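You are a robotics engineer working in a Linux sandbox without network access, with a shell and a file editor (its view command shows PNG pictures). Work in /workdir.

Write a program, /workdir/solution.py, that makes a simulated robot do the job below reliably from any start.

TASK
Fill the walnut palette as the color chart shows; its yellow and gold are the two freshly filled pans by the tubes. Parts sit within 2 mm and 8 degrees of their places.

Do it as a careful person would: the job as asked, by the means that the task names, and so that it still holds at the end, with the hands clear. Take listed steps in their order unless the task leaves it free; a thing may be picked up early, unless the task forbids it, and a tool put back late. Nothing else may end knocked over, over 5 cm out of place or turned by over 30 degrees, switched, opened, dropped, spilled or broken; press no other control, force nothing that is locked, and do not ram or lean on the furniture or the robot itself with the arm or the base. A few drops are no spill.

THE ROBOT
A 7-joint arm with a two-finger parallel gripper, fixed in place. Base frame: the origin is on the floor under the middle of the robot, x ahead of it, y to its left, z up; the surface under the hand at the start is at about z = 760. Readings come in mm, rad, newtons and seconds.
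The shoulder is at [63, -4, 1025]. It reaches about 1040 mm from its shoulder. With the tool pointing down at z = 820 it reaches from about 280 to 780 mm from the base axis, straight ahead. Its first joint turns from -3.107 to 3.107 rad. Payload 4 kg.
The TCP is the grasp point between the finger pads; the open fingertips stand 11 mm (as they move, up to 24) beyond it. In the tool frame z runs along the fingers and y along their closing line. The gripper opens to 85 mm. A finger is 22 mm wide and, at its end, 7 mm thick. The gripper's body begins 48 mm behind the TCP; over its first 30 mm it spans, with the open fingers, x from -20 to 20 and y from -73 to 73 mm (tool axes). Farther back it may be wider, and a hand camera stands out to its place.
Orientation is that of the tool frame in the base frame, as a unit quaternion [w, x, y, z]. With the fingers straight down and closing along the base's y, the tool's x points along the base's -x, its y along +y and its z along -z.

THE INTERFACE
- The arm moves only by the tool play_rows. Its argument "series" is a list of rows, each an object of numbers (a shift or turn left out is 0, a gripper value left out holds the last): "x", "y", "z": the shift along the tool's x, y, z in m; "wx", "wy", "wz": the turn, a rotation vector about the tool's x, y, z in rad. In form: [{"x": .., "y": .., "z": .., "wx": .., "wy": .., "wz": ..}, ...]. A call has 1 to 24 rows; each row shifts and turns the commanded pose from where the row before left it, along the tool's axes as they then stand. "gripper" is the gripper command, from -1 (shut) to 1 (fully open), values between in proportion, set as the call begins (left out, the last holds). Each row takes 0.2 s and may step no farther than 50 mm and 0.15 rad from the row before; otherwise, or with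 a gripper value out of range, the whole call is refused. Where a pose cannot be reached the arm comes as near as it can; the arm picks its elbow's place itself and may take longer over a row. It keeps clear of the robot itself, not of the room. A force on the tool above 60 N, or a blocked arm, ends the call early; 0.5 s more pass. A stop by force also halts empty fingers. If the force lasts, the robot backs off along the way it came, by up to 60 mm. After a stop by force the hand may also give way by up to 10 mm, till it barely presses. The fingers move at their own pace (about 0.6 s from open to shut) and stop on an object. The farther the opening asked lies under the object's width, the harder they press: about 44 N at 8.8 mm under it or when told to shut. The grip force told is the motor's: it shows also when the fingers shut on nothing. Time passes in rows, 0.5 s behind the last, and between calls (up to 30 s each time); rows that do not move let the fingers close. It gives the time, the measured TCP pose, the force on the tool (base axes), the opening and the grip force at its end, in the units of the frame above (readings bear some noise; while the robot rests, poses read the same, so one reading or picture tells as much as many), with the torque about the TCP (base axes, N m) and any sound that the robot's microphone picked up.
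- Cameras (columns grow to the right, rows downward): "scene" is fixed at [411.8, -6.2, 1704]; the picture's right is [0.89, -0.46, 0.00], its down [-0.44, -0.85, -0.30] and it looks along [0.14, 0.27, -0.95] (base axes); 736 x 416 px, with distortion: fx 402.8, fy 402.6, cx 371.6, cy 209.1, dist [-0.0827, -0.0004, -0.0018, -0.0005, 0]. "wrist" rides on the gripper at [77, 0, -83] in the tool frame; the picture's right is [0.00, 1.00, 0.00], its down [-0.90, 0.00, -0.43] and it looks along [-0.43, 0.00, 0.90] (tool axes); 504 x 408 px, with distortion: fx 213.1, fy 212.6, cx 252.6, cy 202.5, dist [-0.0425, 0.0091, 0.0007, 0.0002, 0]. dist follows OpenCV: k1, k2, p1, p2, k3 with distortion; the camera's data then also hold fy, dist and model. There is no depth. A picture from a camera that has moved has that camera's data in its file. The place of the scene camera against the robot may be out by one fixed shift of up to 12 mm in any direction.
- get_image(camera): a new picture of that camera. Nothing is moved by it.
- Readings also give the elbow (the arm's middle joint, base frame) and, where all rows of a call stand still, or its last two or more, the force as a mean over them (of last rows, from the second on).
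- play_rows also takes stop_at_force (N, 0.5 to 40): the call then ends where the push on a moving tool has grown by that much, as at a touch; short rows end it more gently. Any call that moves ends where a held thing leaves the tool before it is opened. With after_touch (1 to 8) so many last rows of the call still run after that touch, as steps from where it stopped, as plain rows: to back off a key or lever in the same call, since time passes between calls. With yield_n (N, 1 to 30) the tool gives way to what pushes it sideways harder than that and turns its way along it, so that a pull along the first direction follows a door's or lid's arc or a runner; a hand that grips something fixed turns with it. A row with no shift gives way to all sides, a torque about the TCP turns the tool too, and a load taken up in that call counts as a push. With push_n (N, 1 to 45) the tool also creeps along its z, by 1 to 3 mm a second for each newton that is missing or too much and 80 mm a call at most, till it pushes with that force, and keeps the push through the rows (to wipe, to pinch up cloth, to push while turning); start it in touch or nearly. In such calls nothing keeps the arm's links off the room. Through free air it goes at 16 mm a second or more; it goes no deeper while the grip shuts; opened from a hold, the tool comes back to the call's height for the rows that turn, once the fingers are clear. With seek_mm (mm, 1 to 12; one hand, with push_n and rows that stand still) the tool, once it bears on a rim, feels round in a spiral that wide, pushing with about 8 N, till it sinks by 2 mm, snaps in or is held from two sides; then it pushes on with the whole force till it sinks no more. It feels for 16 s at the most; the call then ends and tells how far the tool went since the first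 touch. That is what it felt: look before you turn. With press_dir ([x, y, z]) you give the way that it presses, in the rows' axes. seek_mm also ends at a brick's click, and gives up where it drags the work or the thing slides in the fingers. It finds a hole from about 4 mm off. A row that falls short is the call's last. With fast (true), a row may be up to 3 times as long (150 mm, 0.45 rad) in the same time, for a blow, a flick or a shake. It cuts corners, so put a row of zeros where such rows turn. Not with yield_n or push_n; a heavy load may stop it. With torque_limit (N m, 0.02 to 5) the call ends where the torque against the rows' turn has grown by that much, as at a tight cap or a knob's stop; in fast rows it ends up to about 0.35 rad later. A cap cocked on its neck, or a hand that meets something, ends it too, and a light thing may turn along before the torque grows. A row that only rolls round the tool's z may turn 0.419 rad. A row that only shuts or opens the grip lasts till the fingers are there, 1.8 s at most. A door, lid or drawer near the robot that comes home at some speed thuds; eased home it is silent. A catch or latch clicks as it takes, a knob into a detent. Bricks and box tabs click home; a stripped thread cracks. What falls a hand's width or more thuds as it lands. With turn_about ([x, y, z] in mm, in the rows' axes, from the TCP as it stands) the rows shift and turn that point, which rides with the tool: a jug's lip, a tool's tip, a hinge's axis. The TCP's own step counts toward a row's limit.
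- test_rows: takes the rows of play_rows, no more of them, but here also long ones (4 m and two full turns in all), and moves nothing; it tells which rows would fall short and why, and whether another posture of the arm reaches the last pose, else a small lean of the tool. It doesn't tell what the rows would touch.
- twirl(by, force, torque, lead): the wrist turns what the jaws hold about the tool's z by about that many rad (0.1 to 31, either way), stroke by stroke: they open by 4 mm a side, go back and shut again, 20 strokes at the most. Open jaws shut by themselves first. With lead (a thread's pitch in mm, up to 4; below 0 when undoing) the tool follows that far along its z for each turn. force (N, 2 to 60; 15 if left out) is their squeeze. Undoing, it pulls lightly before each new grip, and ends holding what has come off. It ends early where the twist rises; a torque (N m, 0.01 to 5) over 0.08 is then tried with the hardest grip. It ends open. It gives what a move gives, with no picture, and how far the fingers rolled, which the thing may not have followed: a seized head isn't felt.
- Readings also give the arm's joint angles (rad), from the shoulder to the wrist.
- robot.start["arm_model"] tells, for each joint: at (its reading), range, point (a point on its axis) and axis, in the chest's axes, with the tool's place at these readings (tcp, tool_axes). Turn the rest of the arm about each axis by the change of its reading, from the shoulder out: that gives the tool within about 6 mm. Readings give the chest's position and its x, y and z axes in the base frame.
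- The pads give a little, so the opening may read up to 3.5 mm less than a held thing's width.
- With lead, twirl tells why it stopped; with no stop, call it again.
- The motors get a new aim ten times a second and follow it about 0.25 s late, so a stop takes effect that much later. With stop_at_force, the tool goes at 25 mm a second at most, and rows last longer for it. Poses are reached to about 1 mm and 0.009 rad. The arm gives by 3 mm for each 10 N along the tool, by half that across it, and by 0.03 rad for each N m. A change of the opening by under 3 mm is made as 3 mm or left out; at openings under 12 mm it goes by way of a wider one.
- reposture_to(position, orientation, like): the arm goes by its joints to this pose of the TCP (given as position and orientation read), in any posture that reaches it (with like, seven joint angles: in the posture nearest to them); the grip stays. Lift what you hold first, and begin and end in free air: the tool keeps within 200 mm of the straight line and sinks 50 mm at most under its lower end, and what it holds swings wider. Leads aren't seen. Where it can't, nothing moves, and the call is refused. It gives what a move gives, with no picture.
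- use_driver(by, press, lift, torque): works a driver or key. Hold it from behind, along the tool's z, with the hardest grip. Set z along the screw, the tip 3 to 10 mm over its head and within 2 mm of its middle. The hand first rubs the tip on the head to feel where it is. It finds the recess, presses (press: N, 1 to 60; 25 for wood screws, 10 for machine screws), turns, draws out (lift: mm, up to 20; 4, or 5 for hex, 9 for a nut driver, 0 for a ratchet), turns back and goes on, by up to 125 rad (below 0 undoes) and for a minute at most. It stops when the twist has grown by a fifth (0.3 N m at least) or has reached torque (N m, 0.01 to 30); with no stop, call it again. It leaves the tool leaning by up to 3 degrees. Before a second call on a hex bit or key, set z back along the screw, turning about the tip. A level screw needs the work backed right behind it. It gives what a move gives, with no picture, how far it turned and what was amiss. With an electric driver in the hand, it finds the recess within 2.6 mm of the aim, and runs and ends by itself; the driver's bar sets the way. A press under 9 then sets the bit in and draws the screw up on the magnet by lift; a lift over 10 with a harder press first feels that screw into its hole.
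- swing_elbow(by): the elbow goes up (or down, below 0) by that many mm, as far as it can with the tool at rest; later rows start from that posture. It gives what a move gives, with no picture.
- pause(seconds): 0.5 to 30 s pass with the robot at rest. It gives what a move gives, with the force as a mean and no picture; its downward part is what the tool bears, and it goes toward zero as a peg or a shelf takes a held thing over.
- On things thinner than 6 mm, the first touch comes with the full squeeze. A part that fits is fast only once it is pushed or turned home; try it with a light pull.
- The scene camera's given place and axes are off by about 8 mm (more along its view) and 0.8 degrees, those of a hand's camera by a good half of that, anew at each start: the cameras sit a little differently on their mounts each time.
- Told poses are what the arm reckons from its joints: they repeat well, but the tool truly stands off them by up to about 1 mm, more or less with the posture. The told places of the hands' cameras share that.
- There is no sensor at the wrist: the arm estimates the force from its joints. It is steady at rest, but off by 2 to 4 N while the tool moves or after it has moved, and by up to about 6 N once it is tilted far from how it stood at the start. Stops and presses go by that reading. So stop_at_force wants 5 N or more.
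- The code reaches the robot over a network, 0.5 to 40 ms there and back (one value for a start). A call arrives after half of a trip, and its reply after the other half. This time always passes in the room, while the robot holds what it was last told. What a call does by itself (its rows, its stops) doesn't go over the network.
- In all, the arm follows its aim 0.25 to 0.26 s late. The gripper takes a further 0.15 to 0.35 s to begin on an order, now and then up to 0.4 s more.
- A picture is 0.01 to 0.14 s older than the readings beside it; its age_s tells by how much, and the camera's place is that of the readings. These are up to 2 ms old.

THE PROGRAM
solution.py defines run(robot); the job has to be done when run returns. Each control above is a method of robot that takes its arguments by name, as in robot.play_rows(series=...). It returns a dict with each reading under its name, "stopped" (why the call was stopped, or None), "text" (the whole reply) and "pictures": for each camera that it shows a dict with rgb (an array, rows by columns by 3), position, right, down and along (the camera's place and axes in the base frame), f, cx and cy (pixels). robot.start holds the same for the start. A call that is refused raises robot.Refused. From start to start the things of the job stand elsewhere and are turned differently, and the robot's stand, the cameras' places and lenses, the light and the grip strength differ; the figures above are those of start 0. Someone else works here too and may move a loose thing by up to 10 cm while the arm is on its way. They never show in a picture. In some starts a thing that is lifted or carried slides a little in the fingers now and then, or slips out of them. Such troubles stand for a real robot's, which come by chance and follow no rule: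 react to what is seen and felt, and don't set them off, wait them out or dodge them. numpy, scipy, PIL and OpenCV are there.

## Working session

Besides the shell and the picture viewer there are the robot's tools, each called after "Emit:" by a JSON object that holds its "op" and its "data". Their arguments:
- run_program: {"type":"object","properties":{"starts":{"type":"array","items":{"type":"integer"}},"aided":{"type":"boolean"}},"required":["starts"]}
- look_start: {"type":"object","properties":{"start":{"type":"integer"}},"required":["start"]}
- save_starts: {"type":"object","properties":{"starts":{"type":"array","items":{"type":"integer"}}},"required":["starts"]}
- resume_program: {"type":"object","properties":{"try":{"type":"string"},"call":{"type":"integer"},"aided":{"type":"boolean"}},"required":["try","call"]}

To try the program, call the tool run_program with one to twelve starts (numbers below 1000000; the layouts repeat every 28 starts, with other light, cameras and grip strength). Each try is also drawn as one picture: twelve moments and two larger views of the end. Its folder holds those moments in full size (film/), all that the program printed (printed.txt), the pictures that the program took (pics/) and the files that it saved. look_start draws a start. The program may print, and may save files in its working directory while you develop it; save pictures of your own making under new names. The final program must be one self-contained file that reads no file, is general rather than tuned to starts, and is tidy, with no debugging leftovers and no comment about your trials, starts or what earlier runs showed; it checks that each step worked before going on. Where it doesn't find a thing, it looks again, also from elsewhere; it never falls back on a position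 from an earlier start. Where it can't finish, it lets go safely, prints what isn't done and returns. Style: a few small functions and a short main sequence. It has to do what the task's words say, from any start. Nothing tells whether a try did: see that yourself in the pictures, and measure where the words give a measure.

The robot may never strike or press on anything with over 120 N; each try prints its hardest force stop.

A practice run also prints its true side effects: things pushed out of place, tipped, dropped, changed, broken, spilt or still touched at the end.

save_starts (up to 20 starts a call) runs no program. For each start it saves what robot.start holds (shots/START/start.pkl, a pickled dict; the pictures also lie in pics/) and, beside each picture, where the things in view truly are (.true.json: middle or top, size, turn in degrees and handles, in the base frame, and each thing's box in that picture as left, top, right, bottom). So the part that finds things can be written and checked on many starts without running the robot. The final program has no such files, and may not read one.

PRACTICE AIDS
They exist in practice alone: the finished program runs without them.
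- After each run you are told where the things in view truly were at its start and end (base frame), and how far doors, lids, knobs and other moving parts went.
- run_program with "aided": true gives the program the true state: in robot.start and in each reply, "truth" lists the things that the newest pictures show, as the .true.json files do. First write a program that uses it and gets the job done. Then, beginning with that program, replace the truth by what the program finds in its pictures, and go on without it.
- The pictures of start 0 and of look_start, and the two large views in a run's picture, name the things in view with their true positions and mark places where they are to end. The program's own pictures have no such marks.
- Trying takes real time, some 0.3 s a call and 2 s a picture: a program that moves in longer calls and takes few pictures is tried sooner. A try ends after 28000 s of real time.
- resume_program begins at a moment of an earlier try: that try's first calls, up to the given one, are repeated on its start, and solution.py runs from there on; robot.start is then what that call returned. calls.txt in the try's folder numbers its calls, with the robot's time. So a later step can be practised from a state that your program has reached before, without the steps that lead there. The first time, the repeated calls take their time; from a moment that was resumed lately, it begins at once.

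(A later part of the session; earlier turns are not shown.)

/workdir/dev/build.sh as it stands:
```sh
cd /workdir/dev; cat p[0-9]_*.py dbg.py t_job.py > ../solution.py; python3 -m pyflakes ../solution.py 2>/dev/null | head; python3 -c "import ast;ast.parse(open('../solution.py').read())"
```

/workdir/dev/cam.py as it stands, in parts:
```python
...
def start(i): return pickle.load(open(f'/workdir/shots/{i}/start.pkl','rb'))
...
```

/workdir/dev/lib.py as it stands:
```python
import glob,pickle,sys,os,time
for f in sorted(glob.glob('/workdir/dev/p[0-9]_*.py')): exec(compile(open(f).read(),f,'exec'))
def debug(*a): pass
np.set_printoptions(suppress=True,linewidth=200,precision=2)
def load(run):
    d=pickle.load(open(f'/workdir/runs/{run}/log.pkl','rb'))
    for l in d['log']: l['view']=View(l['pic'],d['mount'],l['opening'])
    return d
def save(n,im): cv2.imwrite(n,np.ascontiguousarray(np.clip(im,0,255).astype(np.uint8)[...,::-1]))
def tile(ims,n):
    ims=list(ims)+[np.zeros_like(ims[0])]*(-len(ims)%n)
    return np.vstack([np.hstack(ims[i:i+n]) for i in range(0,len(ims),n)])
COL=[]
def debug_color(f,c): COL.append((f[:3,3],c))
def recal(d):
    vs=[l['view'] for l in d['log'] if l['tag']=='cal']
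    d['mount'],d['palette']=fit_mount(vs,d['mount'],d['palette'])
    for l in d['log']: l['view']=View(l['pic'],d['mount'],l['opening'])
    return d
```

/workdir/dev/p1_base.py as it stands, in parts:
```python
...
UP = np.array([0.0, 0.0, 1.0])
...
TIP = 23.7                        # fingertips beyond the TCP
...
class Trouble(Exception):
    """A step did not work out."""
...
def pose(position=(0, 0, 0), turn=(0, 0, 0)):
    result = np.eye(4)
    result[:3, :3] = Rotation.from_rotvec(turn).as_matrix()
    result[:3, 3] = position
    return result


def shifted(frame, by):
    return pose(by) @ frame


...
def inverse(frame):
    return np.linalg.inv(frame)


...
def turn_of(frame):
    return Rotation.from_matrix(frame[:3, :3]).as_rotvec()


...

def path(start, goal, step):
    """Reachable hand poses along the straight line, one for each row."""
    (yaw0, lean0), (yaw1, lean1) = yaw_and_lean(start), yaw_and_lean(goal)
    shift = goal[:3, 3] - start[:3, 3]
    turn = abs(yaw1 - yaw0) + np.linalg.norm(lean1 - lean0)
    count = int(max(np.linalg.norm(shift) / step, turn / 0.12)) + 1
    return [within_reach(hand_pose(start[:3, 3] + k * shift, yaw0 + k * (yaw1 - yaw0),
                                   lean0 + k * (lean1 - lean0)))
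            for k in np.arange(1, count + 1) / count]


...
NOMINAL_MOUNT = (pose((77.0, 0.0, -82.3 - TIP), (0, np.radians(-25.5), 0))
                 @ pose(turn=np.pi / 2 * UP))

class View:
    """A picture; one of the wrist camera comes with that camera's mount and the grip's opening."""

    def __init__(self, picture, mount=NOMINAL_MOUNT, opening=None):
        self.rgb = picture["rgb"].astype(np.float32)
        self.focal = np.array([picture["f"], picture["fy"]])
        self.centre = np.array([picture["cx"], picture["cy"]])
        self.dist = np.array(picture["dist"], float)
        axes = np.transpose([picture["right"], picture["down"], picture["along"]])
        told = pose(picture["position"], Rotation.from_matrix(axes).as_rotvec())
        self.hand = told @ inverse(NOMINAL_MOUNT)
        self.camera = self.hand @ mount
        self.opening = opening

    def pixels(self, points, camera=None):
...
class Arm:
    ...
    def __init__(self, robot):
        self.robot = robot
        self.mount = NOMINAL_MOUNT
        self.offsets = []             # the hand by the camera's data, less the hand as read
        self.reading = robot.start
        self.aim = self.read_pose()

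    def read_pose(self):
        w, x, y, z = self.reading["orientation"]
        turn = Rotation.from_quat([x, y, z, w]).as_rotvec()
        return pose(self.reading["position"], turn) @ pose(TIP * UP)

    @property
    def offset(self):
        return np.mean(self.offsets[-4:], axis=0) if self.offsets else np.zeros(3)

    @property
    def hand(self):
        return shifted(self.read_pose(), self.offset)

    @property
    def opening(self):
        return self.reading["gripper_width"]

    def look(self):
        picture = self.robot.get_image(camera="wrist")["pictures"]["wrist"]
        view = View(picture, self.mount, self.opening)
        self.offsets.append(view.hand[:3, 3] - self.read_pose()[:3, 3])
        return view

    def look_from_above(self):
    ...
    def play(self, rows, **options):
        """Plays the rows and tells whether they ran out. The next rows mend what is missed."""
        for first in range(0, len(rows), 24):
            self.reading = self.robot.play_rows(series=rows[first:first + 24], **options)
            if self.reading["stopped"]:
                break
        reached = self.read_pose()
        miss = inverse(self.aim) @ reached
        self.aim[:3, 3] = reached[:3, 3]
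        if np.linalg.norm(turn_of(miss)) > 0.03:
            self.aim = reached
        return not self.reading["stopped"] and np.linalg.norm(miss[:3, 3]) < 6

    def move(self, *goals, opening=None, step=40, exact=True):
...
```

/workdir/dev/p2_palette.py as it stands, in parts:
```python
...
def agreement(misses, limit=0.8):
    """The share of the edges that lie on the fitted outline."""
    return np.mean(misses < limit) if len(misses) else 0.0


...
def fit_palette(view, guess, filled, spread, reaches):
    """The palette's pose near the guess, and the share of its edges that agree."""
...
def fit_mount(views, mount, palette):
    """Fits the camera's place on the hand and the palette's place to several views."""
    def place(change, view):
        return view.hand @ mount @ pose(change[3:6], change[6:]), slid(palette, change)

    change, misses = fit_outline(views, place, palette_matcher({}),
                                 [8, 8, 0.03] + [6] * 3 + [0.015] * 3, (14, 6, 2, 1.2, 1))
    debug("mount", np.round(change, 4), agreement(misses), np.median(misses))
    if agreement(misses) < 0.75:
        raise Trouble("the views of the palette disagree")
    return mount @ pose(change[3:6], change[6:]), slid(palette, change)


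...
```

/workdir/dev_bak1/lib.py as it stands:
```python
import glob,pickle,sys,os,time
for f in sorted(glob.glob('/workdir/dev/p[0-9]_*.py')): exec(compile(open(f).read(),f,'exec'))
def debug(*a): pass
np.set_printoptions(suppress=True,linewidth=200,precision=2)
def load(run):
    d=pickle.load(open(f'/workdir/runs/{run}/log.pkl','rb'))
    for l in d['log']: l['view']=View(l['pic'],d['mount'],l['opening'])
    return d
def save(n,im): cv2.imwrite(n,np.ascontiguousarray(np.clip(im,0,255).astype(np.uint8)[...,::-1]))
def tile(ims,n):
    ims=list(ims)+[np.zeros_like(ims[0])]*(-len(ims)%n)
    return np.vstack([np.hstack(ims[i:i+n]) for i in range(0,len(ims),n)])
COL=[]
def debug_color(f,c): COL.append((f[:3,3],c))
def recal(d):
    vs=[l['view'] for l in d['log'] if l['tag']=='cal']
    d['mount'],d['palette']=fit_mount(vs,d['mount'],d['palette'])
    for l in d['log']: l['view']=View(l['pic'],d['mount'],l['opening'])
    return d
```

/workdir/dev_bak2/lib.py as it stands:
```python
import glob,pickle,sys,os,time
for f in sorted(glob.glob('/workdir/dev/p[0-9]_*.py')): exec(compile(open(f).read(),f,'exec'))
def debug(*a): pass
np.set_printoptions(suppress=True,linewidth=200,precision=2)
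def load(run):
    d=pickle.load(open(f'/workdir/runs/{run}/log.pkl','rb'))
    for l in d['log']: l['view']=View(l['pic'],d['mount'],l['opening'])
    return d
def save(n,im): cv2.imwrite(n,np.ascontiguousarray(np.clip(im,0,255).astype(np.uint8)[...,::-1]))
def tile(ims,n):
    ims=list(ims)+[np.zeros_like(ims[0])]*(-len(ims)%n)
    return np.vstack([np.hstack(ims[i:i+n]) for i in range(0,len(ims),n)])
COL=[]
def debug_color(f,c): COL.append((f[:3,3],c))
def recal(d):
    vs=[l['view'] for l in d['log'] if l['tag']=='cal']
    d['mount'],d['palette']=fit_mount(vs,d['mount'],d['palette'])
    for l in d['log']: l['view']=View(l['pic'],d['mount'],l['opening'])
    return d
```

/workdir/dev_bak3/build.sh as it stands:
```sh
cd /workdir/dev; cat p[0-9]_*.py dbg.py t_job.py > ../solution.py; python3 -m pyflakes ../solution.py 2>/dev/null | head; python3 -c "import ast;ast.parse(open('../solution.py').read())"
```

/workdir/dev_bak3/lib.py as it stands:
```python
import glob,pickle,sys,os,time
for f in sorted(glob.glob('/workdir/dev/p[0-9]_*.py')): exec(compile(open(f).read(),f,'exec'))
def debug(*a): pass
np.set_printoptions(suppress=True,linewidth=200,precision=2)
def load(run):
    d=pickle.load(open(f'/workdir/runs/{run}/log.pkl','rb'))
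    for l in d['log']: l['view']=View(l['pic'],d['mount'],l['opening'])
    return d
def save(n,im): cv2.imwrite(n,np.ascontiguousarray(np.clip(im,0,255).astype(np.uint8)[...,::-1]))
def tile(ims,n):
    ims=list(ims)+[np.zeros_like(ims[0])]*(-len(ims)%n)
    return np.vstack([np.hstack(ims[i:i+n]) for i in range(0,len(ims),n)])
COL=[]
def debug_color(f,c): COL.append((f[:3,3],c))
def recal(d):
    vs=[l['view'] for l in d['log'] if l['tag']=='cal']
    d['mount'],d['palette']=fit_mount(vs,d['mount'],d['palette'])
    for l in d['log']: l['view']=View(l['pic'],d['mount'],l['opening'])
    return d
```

```bash
cd /workdir; cat > /tmp/z5.py <<'E'
exec(open('/workdir/dev/lib.py').read())
from multiprocessing import Pool
R=[]
def debug(*a):
    if a[0]=='mount': R.append((round(a[2],3),round(a[3],3)))
def one(r):
    d=load(r); R.clear()
    ls=[l for l in d['log'][:8] if l['pic']['rgb'].shape[1]==504]
    import re
    k=int(re.search(r'p(\d+)\] mount',open(f'/workdir/runs/{r}/debug.txt').read())[1])
    ls=d['log'][k-4:k+1]; vs=[l['view'] for l in ls]
    pal=fit_palette(vs[2],d['palette'],{},3,(5,2,1.5))[0]
    try: fit_mount(vs,d['mount'],pal)
    except Trouble: pass
    for l in ls:
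        c=[c for c in d['calls'] if c[0]<l['n']][-1]
        w,x,yy,z=c[2]; l['view'].hand=pose(c[1],Rotation.from_quat([x,yy,z,w]).as_rotvec())@pose(TIP*UP)
    try: fit_mount(vs,d['mount'],pal)
    except Trouble: pass
    return r,list(R),c[1],c[2]
with Pool(2) as p:
    for x in p.map(one,[f.split('/')[-1] for f in sorted(glob.glob('/workdir/runs/03[02]_start*'))]): print(*x)
E
OMP_NUM_THREADS=1 python3 /tmp/z5.py; cat runs/0[12]*/debug.txt 2>/dev/null | tr '\n' ' ' | grep -o "mount \[[^]]*\] [0-9.]*" | awk '{print substr($NF,1,4)}' | sort | uniq -c | head -12
```

```text
030_start40 [(np.float64(0.867), np.float64(0.358)), (np.float64(0.882), np.float64(0.333))] [640.5, 190.5, 840.2] [0.0, 0.383, 0.924, 0.0]
030_start43 [(np.float64(0.863), np.float64(0.374)), (np.float64(0.846), np.float64(0.422))] [438.4, -258.5, 839.1] [0.002, 0.707, 0.708, 0.002]
030_start44 [(np.float64(0.884), np.float64(0.353)), (np.float64(0.884), np.float64(0.318))] [435.4, -257.8, 839.8] [0.001, 0.703, 0.711, 0.001]
030_start48 [(np.float64(0.898), np.float64(0.301)), (np.float64(0.892), np.float64(0.331))] [594.3, 234.0, 839.5] [-0.002, 0.384, 0.923, -0.003]
030_start49 [(np.float64(0.908), np.float64(0.321)), (np.float64(0.909), np.float64(0.315))] [596.6, 95.2, 839.4] [0.001, 0.382, 0.924, 0.002]
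030_start50 [(np.float64(0.844), np.float64(0.336)), (np.float64(0.869), np.float64(0.305))] [431.4, -206.5, 839.7] [0.001, 0.705, 0.709, 0.001]
030_start51 [(np.float64(0.76), np.float64(0.46)), (np.float64(0.82), np.float64(0.399))] [522.5, 161.8, 840.6] [-0.002, 0.387, 0.922, -0.003]
030_start52 [(np.float64(0.922), np.float64(0.296)), (np.float64(0.934), np.float64(0.273))] [633.1, 196.4, 839.8] [0.0, 0.385, 0.923, 0.002]
030_start53 [(np.float64(0.865), np.float64(0.33)), (np.float64(0.871), np.float64(0.317))] [517.4, 161.6, 840.2] [0.001, 0.387, 0.922, 0.002]
030_start54 [(np.float64(0.793), np.float64(0.447)), (np.float64(0.826), np.float64(0.406))] [485.6, 271.3, 838.9] [-0.002, 0.382, 0.924, 0.001]
030_start55 [(np.float64(0.883), np.float64(0.35)), (np.float64(0.875), np.float64(0.375))] [462.3, 231.6, 839.3] [-0.002, 0.387, 0.922, 0.002]
030_start72 [(np.float64(0.853), np.float64(0.373)), (np.float64(0.831), np.float64(0.386))] [436.9, -263.2, 840.2] [0.002, 0.705, 0.709, -0.001]
032_start1008 [(np.float64(0.878), np.float64(0.324)), (np.float64(0.87), np.float64(0.333))] [589.3, 234.4, 840.4] [0.001, 0.387, 0.922, 0.002]
032_start1017 [(np.float64(0.902), np.float64(0.299)), (np.float64(0.911), np.float64(0.267))] [451.8, 235.6, 842.5] [0.0, 0.383, 0.924, 0.002]
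      2 0.78
      2 0.82
      6 0.83
     12 0.84
      6 0.85
     27 0.86
     18 0.87
     50 0.88
     14 0.89
      6 0.90
      2 0.91
      1 0.92
```

```bash
cd /workdir; python3 - <<'E'
import re
L=[l.split() for l in open('runs/031_start1008/calls.txt')]
s=''.join('I' if 'get_image' in l[3] else 'P' for l in L)
t=[float(l[1]) for l in L]
for m in re.finditer('(PI){5,}',s):
    a=m.start()
    print(a+1,t[a],len(m[0]),[(i+1,s[i],round(t[i]-t[i-1],1)) for i in range(max(a-16,1),a)])
E
```

```text
2 11.4 12 []
19 35.7 24 [(3, 'I', 0.0), (4, 'P', 2.3), (5, 'I', 0.0), (6, 'P', 1.5), (7, 'I', 0.0), (8, 'P', 3.5), (9, 'I', 0.0), (10, 'P', 3.5), (11, 'I', 0.0), (12, 'P', 1.5), (13, 'I', 0.1), (14, 'P', 1.8), (15, 'P', 0.8), (16, 'P', 2.7), (17, 'P', 1.2), (18, 'P', 1.4)]
54 87.6 16 [(38, 'I', 0.0), (39, 'P', 4.9), (40, 'I', 0.0), (41, 'P', 1.5), (42, 'I', 0.0), (43, 'P', 1.7), (44, 'P', 1.1), (45, 'P', 1.1), (46, 'P', 1.9), (47, 'P', 1.3), (48, 'P', 1.3), (49, 'P', 1.4), (50, 'P', 0.9), (51, 'P', 1.4), (52, 'P', 1.4), (53, 'P', 0.9)]
231 318.0 14 [(215, 'P', 1.1), (216, 'P', 1.9), (217, 'P', 1.3), (218, 'P', 1.3), (219, 'P', 5.3), (220, 'P', 0.7), (221, 'P', 0.9), (222, 'P', 0.9), (223, 'P', 3.5), (224, 'I', 0.0), (225, 'P', 2.5), (226, 'P', 1.9), (227, 'P', 0.7), (228, 'P', 1.5), (229, 'P', 1.3), (230, 'P', 1.5)]
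303 406.1 14 [(287, 'P', 1.1), (288, 'P', 1.1), (289, 'P', 1.9), (290, 'P', 1.3), (291, 'P', 1.3), (292, 'P', 2.9), (293, 'P', 0.9), (294, 'P', 0.9), (295, 'P', 3.3), (296, 'I', 0.0), (297, 'P', 1.9), (298, 'P', 2.3), (299, 'P', 0.9), (300, 'P', 1.5), (301, 'P', 0.9), (302, 'P', 1.5)]
391 513.5 14 [(375, 'P', 5.4), (376, 'P', 0.9), (377, 'I', 0.0), (378, 'P', 1.2), (379, 'I', 0.0), (380, 'P', 1.6), (381, 'P', 1.1), (382, 'P', 1.1), (383, 'P', 1.9), (384, 'P', 1.3), (385, 'P', 1.3), (386, 'P', 1.8), (387, 'P', 1.0), (388, 'P', 0.9), (389, 'P', 1.1), (390, 'P', 0.9)]
592 753.9 12 [(576, 'P', 1.4), (577, 'I', 0.0), (578, 'P', 1.2), (579, 'P', 1.3), (580, 'P', 1.1), (581, 'P', 1.7), (582, 'P', 1.3), (583, 'P', 1.5), (584, 'P', 2.5), (585, 'I', 0.0), (586, 'P', 1.2), (587, 'P', 0.9), (588, 'P', 1.5), (589, 'P', 1.4), (590, 'P', 1.4), (591, 'P', 1.1)]
```

```bash
cd /workdir; cat > solution.py <<'E'
def run(robot):
    print(robot.start["text"][:900])
    r = robot.get_image(camera="wrist")
    print(sorted(r), r.get("position"))
    print(robot.play_rows(series=[{"x": 0.0}] * 5)["text"][:400])
E
```

```text
(no output)
```

Emit:
{"op": "resume_program", "data": {"try": "031_start1008", "call": 292}}

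```text
start 1008: the program ran to its end; ended at 392 s after 2 calls; force stops 0; side effects: cake lemon is still touched; picture: runs/034_start1008/film.png
truly, at the start (base frame, mm): arylide yellow deep half pan middle [545.0, 505.0, 765.0], turned 105.0 degrees; quinacridone gold half pan middle [515.0, 465.0, 765.0], turned 61.0 degrees; scarlet half pan middle [700.0, 229.0, 769.0], turned -119.0 degrees; rose half pan middle [335.0, 410.0, 771.0], turned 125.0 degrees; violet half pan middle [742.0, 139.0, 771.0], turned 20.0 degrees; cobalt half pan middle [583.0, 141.0, 771.0], turned 4.0 degrees; olive half pan middle [360.0, 530.0, 771.0], turned 64.0 degrees; slate half pan middle [349.0, 323.0, 771.0], turned 146.0 degrees; lemon whole pan middle [689.0, 83.0, 771.0], turned -77.0 degrees; orange whole pan middle [398.0, 476.0, 771.0], turned 42.0 degrees; crimson whole pan middle [611.0, 173.0, 771.0], turned 48.0 degrees; prussian whole pan middle [307.0, 474.0, 771.0], turned 38.0 degrees; turquoise whole pan middle [596.0, 94.0, 771.0], turned 37.0 degrees; emerald whole pan middle [303.0, 352.0, 771.0], turned -37.0 degrees; chestnut whole pan middle [430.0, 444.0, 771.0], turned 36.0 degrees; black whole pan middle [643.0, 141.0, 771.0], turned 54.0 degrees
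truly, at the end (base frame, mm): arylide yellow deep half pan middle [545.0, 505.0, 765.0], turned 105.0 degrees; quinacridone gold half pan middle [515.0, 465.0, 765.0], turned 61.0 degrees; scarlet half pan middle [507.0, 376.0, 782.0], turned -133.0 degrees; rose half pan middle [523.0, 360.0, 782.0], turned 47.0 degrees; violet half pan middle [538.0, 344.0, 782.0], turned 47.0 degrees; cobalt half pan middle [554.0, 329.0, 782.0], turned 47.0 degrees; olive half pan middle [569.0, 313.0, 782.0], turned -133.0 degrees; slate half pan middle [585.0, 298.0, 782.0], turned -133.0 degrees; lemon whole pan middle [441.0, 373.0, 803.0], turned -132.0 degrees; orange whole pan middle [398.0, 476.0, 771.0], turned 42.0 degrees; crimson whole pan middle [611.0, 173.0, 771.0], turned 48.0 degrees; prussian whole pan middle [307.0, 474.0, 771.0], turned 38.0 degrees; turquoise whole pan middle [596.0, 94.0, 771.0], turned 37.0 degrees; emerald whole pan middle [303.0, 352.0, 771.0], turned -37.0 degrees; chestnut whole pan middle [430.0, 444.0, 771.0], turned 36.0 degrees; black whole pan middle [643.0, 141.0, 771.0], turned 54.0 degrees
t: 390.3
position: [440.3, 372.8, 826.5]
orientation: [-0.005, 0.932, -0.361, -0.001]
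wrist_force: [0.5, 0.6, 2.0]
torque: [-0.18, 0.06, 0.16]
gripper_width: 30.0
gripper_force: 32.9
joint angles: [0.864, 0.747, 0.161, 1.511, -0.148, 0.887, -1.393]
elbow: [249.8, 213.8, 1332.9]
joints allow a turn about the tool's z of: [2.269, -5.411]
chest position: [-0.1, 0.1, 1024.8]
chest axes: [[1.0, 0.0001, 0.0], [-0.0001, 1.0, 0.0], [0.0, 0.0, 1.0]]
['pictures', 'stopped', 'taken', 'text'] None
t: 391.8
position: [440.6, 372.6, 826.5]
orientation: [-0.005, 0.932, -0.361, -0.001]
wrist_force: [0.5, 0.7, 1.9]
mean force: [0.55, 0.6, 2.0]
torque: [-0.19, 0.07, 0.16]
gripper_width: 30.0
gripper_force: 32.9
joint angles: [0.864, 0.745, 0.161, 1.511, -0.148, 0.887, -1.393]
elbow: [249.8, 213.8, 1332.9]
joints allow a turn about the tool's z of: [2.269, -5.411]
chest position: [-0.1, 0.1, 1024.
```

```bash
cd /workdir; cat > /tmp/z6.py <<'E'
exec(open('/workdir/dev/lib.py').read())
import collections,re
for r in sys.argv[1:]:
    d=pickle.load(open(f'/workdir/runs/{r}/log.pkl','rb')); cmd=None; M=[];S=collections.Counter()
    for c,e in zip(d['calls'],d['extra']):
        w,x,y,z=c[2]; P=pose(c[1],Rotation.from_quat([x,y,z,w]).as_rotvec())
        if c[6]: S[re.sub(r'[\d.]+','N',c[6])]+=1
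        if e[1]!='play_rows' or c[6] or cmd is None: cmd=P; continue
        for row in e[2]['series']:
            cmd=cmd@pose([1000*row.get(k,0) for k in 'xyz'],[row.get(k,0) for k in('wx','wy','wz')])
        m=inverse(cmd)@P; M.append(np.r_[m[:3,3],1000*turn_of(m)])
    M=np.array(M); print(r,S,'\n sd',M.std(0),'max',abs(M).max(0),'p99 turn',np.percentile(np.linalg.norm(M[:,3:],axis=1),[50,90,99,100]))
E
python3 /tmp/z6.py 032_start1008 032_start1017; grep -n "offset\|View(" dev/p*.py
```

```text
032_start1008 Counter({"stopped in row N: the force on the tool changed by as much as was asked; the commanded pose now lies on the row's line, as far along as the tool got": 2, 'stopped in row N: the held thing left the tool; the commanded pose is now the measured one': 1}) 
 sd [1.06 1.32 2.69 2.21 3.4  3.31] max [4.56 3.96 8.57 8.48 8.26 9.72] p99 turn [ 4.88  8.01 10.38 10.38]
032_start1017 Counter({"stopped in row N: the force on the tool changed by as much as was asked; the commanded pose now lies on the row's line, as far along as the tool got": 20}) 
 sd [0.79 0.7  0.91 2.58 2.52 3.82] max [ 3.62  3.13  5.93  9.01  7.54 11.06] p99 turn [ 5.07  8.28 10.59 11.71]
dev/p1_base.py:235:        self.offsets = []             # the hand by the camera's data, less the hand as read
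dev/p1_base.py:245:    def offset(self):
dev/p1_base.py:246:        return np.mean(self.offsets[-4:], axis=0) if self.offsets else np.zeros(3)
dev/p1_base.py:250:        return shifted(self.read_pose(), self.offset)
dev/p1_base.py:258:        view = View(picture, self.mount, self.opening)
dev/p1_base.py:259:        self.offsets.append(view.hand[:3, 3] - self.read_pose()[:3, 3])
dev/p1_base.py:263:        return View(self.robot.get_image(camera="scene")["pictures"]["scene"])
dev/p1_base.py:267:        for hand in path(self.aim, shifted(goal, -self.offset), step):
dev/p2_palette.py:194:        yield View(arm.robot.start["pictures"]["scene"])
```

```bash
cd /workdir/dev; python3 - <<'E'
def sub(f,a,b):
    s=open(f).read(); assert a in s,(f,a); open(f,'w').write(s.replace(a,b))
f='p1_base.py'
sub(f,'''    """A picture; one of the wrist camera comes with that camera's mount and the grip's opening."""

    def __init__(self, picture, mount=NOMINAL_MOUNT, opening=None):''','''    """A picture; one of the wrist camera comes with the arm that took it."""

    def __init__(self, picture, arm=None):''')
sub(f,'''        axes = np.transpose([picture["right"], picture["down"], picture["along"]])
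        told = pose(picture["position"], Rotation.from_matrix(axes).as_rotvec())
        self.hand = told @ inverse(NOMINAL_MOUNT)
        self.camera = self.hand @ mount
        self.opening = opening
''','''        if arm:
            self.hand, self.camera, self.opening = arm.hand, arm.hand @ arm.mount, arm.opening
        else:
            self.hand, self.camera, self.opening = None, told_camera(picture), None
''')
sub(f,'''class View:''','''def told_camera(picture):
    axes = np.transpose([picture["right"], picture["down"], picture["along"]])
    return pose(picture["position"], Rotation.from_matrix(axes).as_rotvec())


class View:''')
sub(f,'''        self.mount = NOMINAL_MOUNT
        self.offsets = []             # the hand by the camera's data, less the hand as read
        self.reading = robot.start
        self.aim = self.read_pose()

    def read_pose(self):''','''        self.reading = robot.start
        self.aim = self.hand
        self.mount = inverse(self.hand) @ told_camera(robot.start["pictures"]["wrist"])

    @property
    def hand(self):''')
sub(f,'''    @property
    def offset(self):
        return np.mean(self.offsets[-4:], axis=0) if self.offsets else np.zeros(3)

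    @property
    def hand(self):
        return shifted(self.read_pose(), self.offset)

''','')
sub(f,'''        picture = self.robot.get_image(camera="wrist")["pictures"]["wrist"]
        view = View(picture, self.mount, self.opening)
        self.offsets.append(view.hand[:3, 3] - self.read_pose()[:3, 3])
        return view
''','''        return View(self.robot.get_image(camera="wrist")["pictures"]["wrist"], self)
''')
sub(f,'shifted(goal, -self.offset), step)','goal, step)')
sub(f,'''        reached = self.read_pose()
        miss = inverse(self.aim) @ reached
        self.aim[:3, 3] = reached[:3, 3]
        if np.linalg.norm(turn_of(miss)) > 0.03:
            self.aim = reached
        return not self.reading["stopped"] and np.linalg.norm(miss[:3, 3]) < 6
''','''        stopped, miss = self.reading["stopped"], inverse(self.aim) @ self.hand
        self.aim[:3, 3] = self.hand[:3, 3]
        if (stopped and "stop_at_force" not in options) or np.linalg.norm(turn_of(miss)) > 0.02:
            self.aim = self.hand
        return not stopped and np.linalg.norm(miss[:3, 3]) < 6
''')
sub(f,'self.aim = self.read_pose()','self.aim = self.hand')
sub('lib.py',"""    for l in d['log']: l['view']=View(l['pic'],d['mount'],l['opening'])
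    return d
def save""","""    from types import SimpleNamespace as NS
    for l in d['log']:
        if l['pic']['rgb'].shape[1]!=504: l['view']=View(l['pic']); continue
        c=[c for c in d['calls'] if c[0]<l['n']][-1]; w,x,y,z=c[2]
        P=pose(c[1],Rotation.from_quat([x,y,z,w]).as_rotvec())@pose(TIP*UP)
        l['view']=View(l['pic'],NS(hand=P,mount=d['mount'],opening=l['opening']))
    return d
def save""")
E
grep -n "read_pose" *.py | head; cd ..; python3 - <<'E'
import glob,re,numpy as np
rows=[]
for f in sorted(glob.glob('runs/0[23][0-9]_start*/debug.txt')):
    t=open(f).read()
    m=re.search(r'palette ([\d.]+) \[\(([\d.]+)\), \(([\d.]+)\)\]',t)
    if not m: continue
    fo=np.array([float(x) for x in re.findall(r'follow \[.*\] \S+ ([\d.]+)',t)])
    me=np.array([float(x) for x in re.findall(r'measure \S+ \[.*\] \S+ ([\d.]+)',t)])
    se=np.array([float(x) for x in re.findall(r'seated \S+ \[.*\] ([\d.]+)',t)])
    if len(fo)<10: continue
    a=sorted(map(float,m.groups()[1:]))
    rows.append((round(a[1],2),round(a[0],2),round(float(m[1]),2),f[5:-10],fo.min(),np.median(fo),np.sort(me)[:3].tolist(),np.sort(se)[:3].tolist()))
rows.sort()
for r in rows[:8]: print(*r)
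print('max wrong',max(r[1] for r in rows),'min score',min(r[2] for r in rows))
rows.sort(key=lambda r:r[4])
for r in rows[:6]: print(*r)
E
```

```text
0.8 0.55 0.92 030_start43 0.77 0.87 [0.92, 0.98, 0.99] [0.98, 1.0, 1.0]
0.82 0.54 0.83 024_start47 0.76 0.88 [0.93, 0.98, 1.0] [0.92, 1.0, 1.0]
0.82 0.56 0.79 030_start51 0.72 0.85 [0.93, 0.94, 1.0] [0.0, 0.98, 1.0]
0.82 0.58 0.92 024_start43 0.8 0.88 [0.91, 0.92, 0.96] [0.98, 1.0, 1.0]
0.84 0.52 0.71 030_start55 0.76 0.87 [0.9, 1.0, 1.0] [0.88, 0.92, 1.0]
0.86 0.56 0.8 024_start41 0.76 0.865 [0.81, 0.97, 0.99] [1.0, 1.0, 1.0]
0.86 0.56 0.87 024_start31 0.78 0.88 [0.9, 0.99, 1.0] [0.0, 0.88, 0.92]
0.86 0.56 1.0 030_start50 0.78 0.88 [0.93, 1.0, 1.0] [1.0, 1.0, 1.0]
max wrong 0.61 min score 0.55
0.88 0.6 0.98 022_start30 0.69 0.76 [0.96, 0.98, 1.0] [1.0, 1.0, 1.0]
0.87 0.52 0.9 030_start72 0.7 0.86 [0.97, 0.97, 0.99] [0.79, 0.79, 0.83]
0.89 0.51 0.93 024_start40 0.7 0.92 [0.9, 0.93, 0.98] [0.75, 0.79, 0.79]
0.9 0.58 0.93 022_start63 0.7 0.81 [0.85, 0.94, 0.98] [1.0, 1.0, 1.0]
0.82 0.56 0.79 030_start51 0.72 0.85 [0.93, 0.94, 1.0] [0.0, 0.98, 1.0]
0.9 0.56 0.87 030_start53 0.72 0.9 [0.96, 0.98, 1.0] [0.0, 0.96, 1.0]
```

```bash
cd /workdir/dev; sed -i 's/if agreement(misses) < 0.75:\n        raise Trouble("the views/X/' p2_palette.py; python3 - <<'E'
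s=open('p2_palette.py').read(); a='''    if agreement(misses) < 0.75:
        raise Trouble("the views'''; assert a in s
open('p2_palette.py','w').write(s.replace(a,a.replace('0.75','0.68')))
E
sh build.sh; sed -n 228,300p p1_base.py
```

```text
        return self.sample(pixels), self.shows(pixels)


# ---------------------------------------------------------------- arm

class Arm:
    """Moves the hand and takes its pictures."""

    def __init__(self, robot):
        self.robot = robot
        self.reading = robot.start
        self.aim = self.hand
        self.mount = inverse(self.hand) @ told_camera(robot.start["pictures"]["wrist"])

    @property
    def hand(self):
        w, x, y, z = self.reading["orientation"]
        turn = Rotation.from_quat([x, y, z, w]).as_rotvec()
        return pose(self.reading["position"], turn) @ pose(TIP * UP)

    @property
    def opening(self):
        return self.reading["gripper_width"]

    def look(self):
        return View(self.robot.get_image(camera="wrist")["pictures"]["wrist"], self)

    def look_from_above(self):
        return View(self.robot.get_image(camera="scene")["pictures"]["scene"])

    def rows_to(self, goal, step):
        rows = []
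        for hand in path(self.aim, goal, step):
            change = pose(TIP * UP) @ inverse(self.aim) @ hand @ pose(-TIP * UP)
            parts = int(max(np.linalg.norm(change[:3, 3]) / 49,
                            np.linalg.norm(turn_of(change)) / 0.149)) + 1
            row = np.r_[change[:3, 3] / 1000, turn_of(change)] / parts
            rows += [dict(zip(("x", "y", "z", "wx", "wy", "wz"), map(float, row)))] * parts
            self.aim = (self.aim @ np.linalg.matrix_power(
                pose(-TIP * UP) @ pose(row[:3] * 1000, row[3:]) @ pose(TIP * UP), parts))
        return rows

    def play(self, rows, **options):
        """Plays the rows and tells whether they ran out. The next rows mend what is missed."""
        for first in range(0, len(rows), 24):
            self.reading = self.robot.play_rows(series=rows[first:first + 24], **options)
            if self.reading["stopped"]:
                break
        stopped, miss = self.reading["stopped"], inverse(self.aim) @ self.hand
        self.aim[:3, 3] = self.hand[:3, 3]
        if (stopped and "stop_at_force" not in options) or np.linalg.norm(turn_of(miss)) > 0.02:
            self.aim = self.hand
        return not stopped and np.linalg.norm(miss[:3, 3]) < 6

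    def move(self, *goals, opening=None, step=40, exact=True):
        rows = [row for goal in goals for row in self.rows_to(goal, step)]
        options = {} if opening is None else {"gripper": 2 * opening / FULL_OPENING - 1}
        if not self.play(rows + [{"x": 0.0}], **options) and (exact or self.reading["stopped"]):
            raise Trouble(f"a move fell short ({self.reading['stopped'] or 'out of reach'})")

    def look_from(self, hand, opening=None):
        self.move(hand, opening=opening, exact=False)
        return self.look()

    def feel(self, goal, forces=(5, 9), step=1.5):
        """Moves slowly till it touches, heeding a light touch only if a firmer one confirms it.

        Tells how far above the goal the hand has stopped.
        """
        for force in forces:
            self.play(self.rows_to(goal, step), stop_at_force=force)
            short = self.hand[2, 3] - goal[2, 3]
            if short < 0.8:
```

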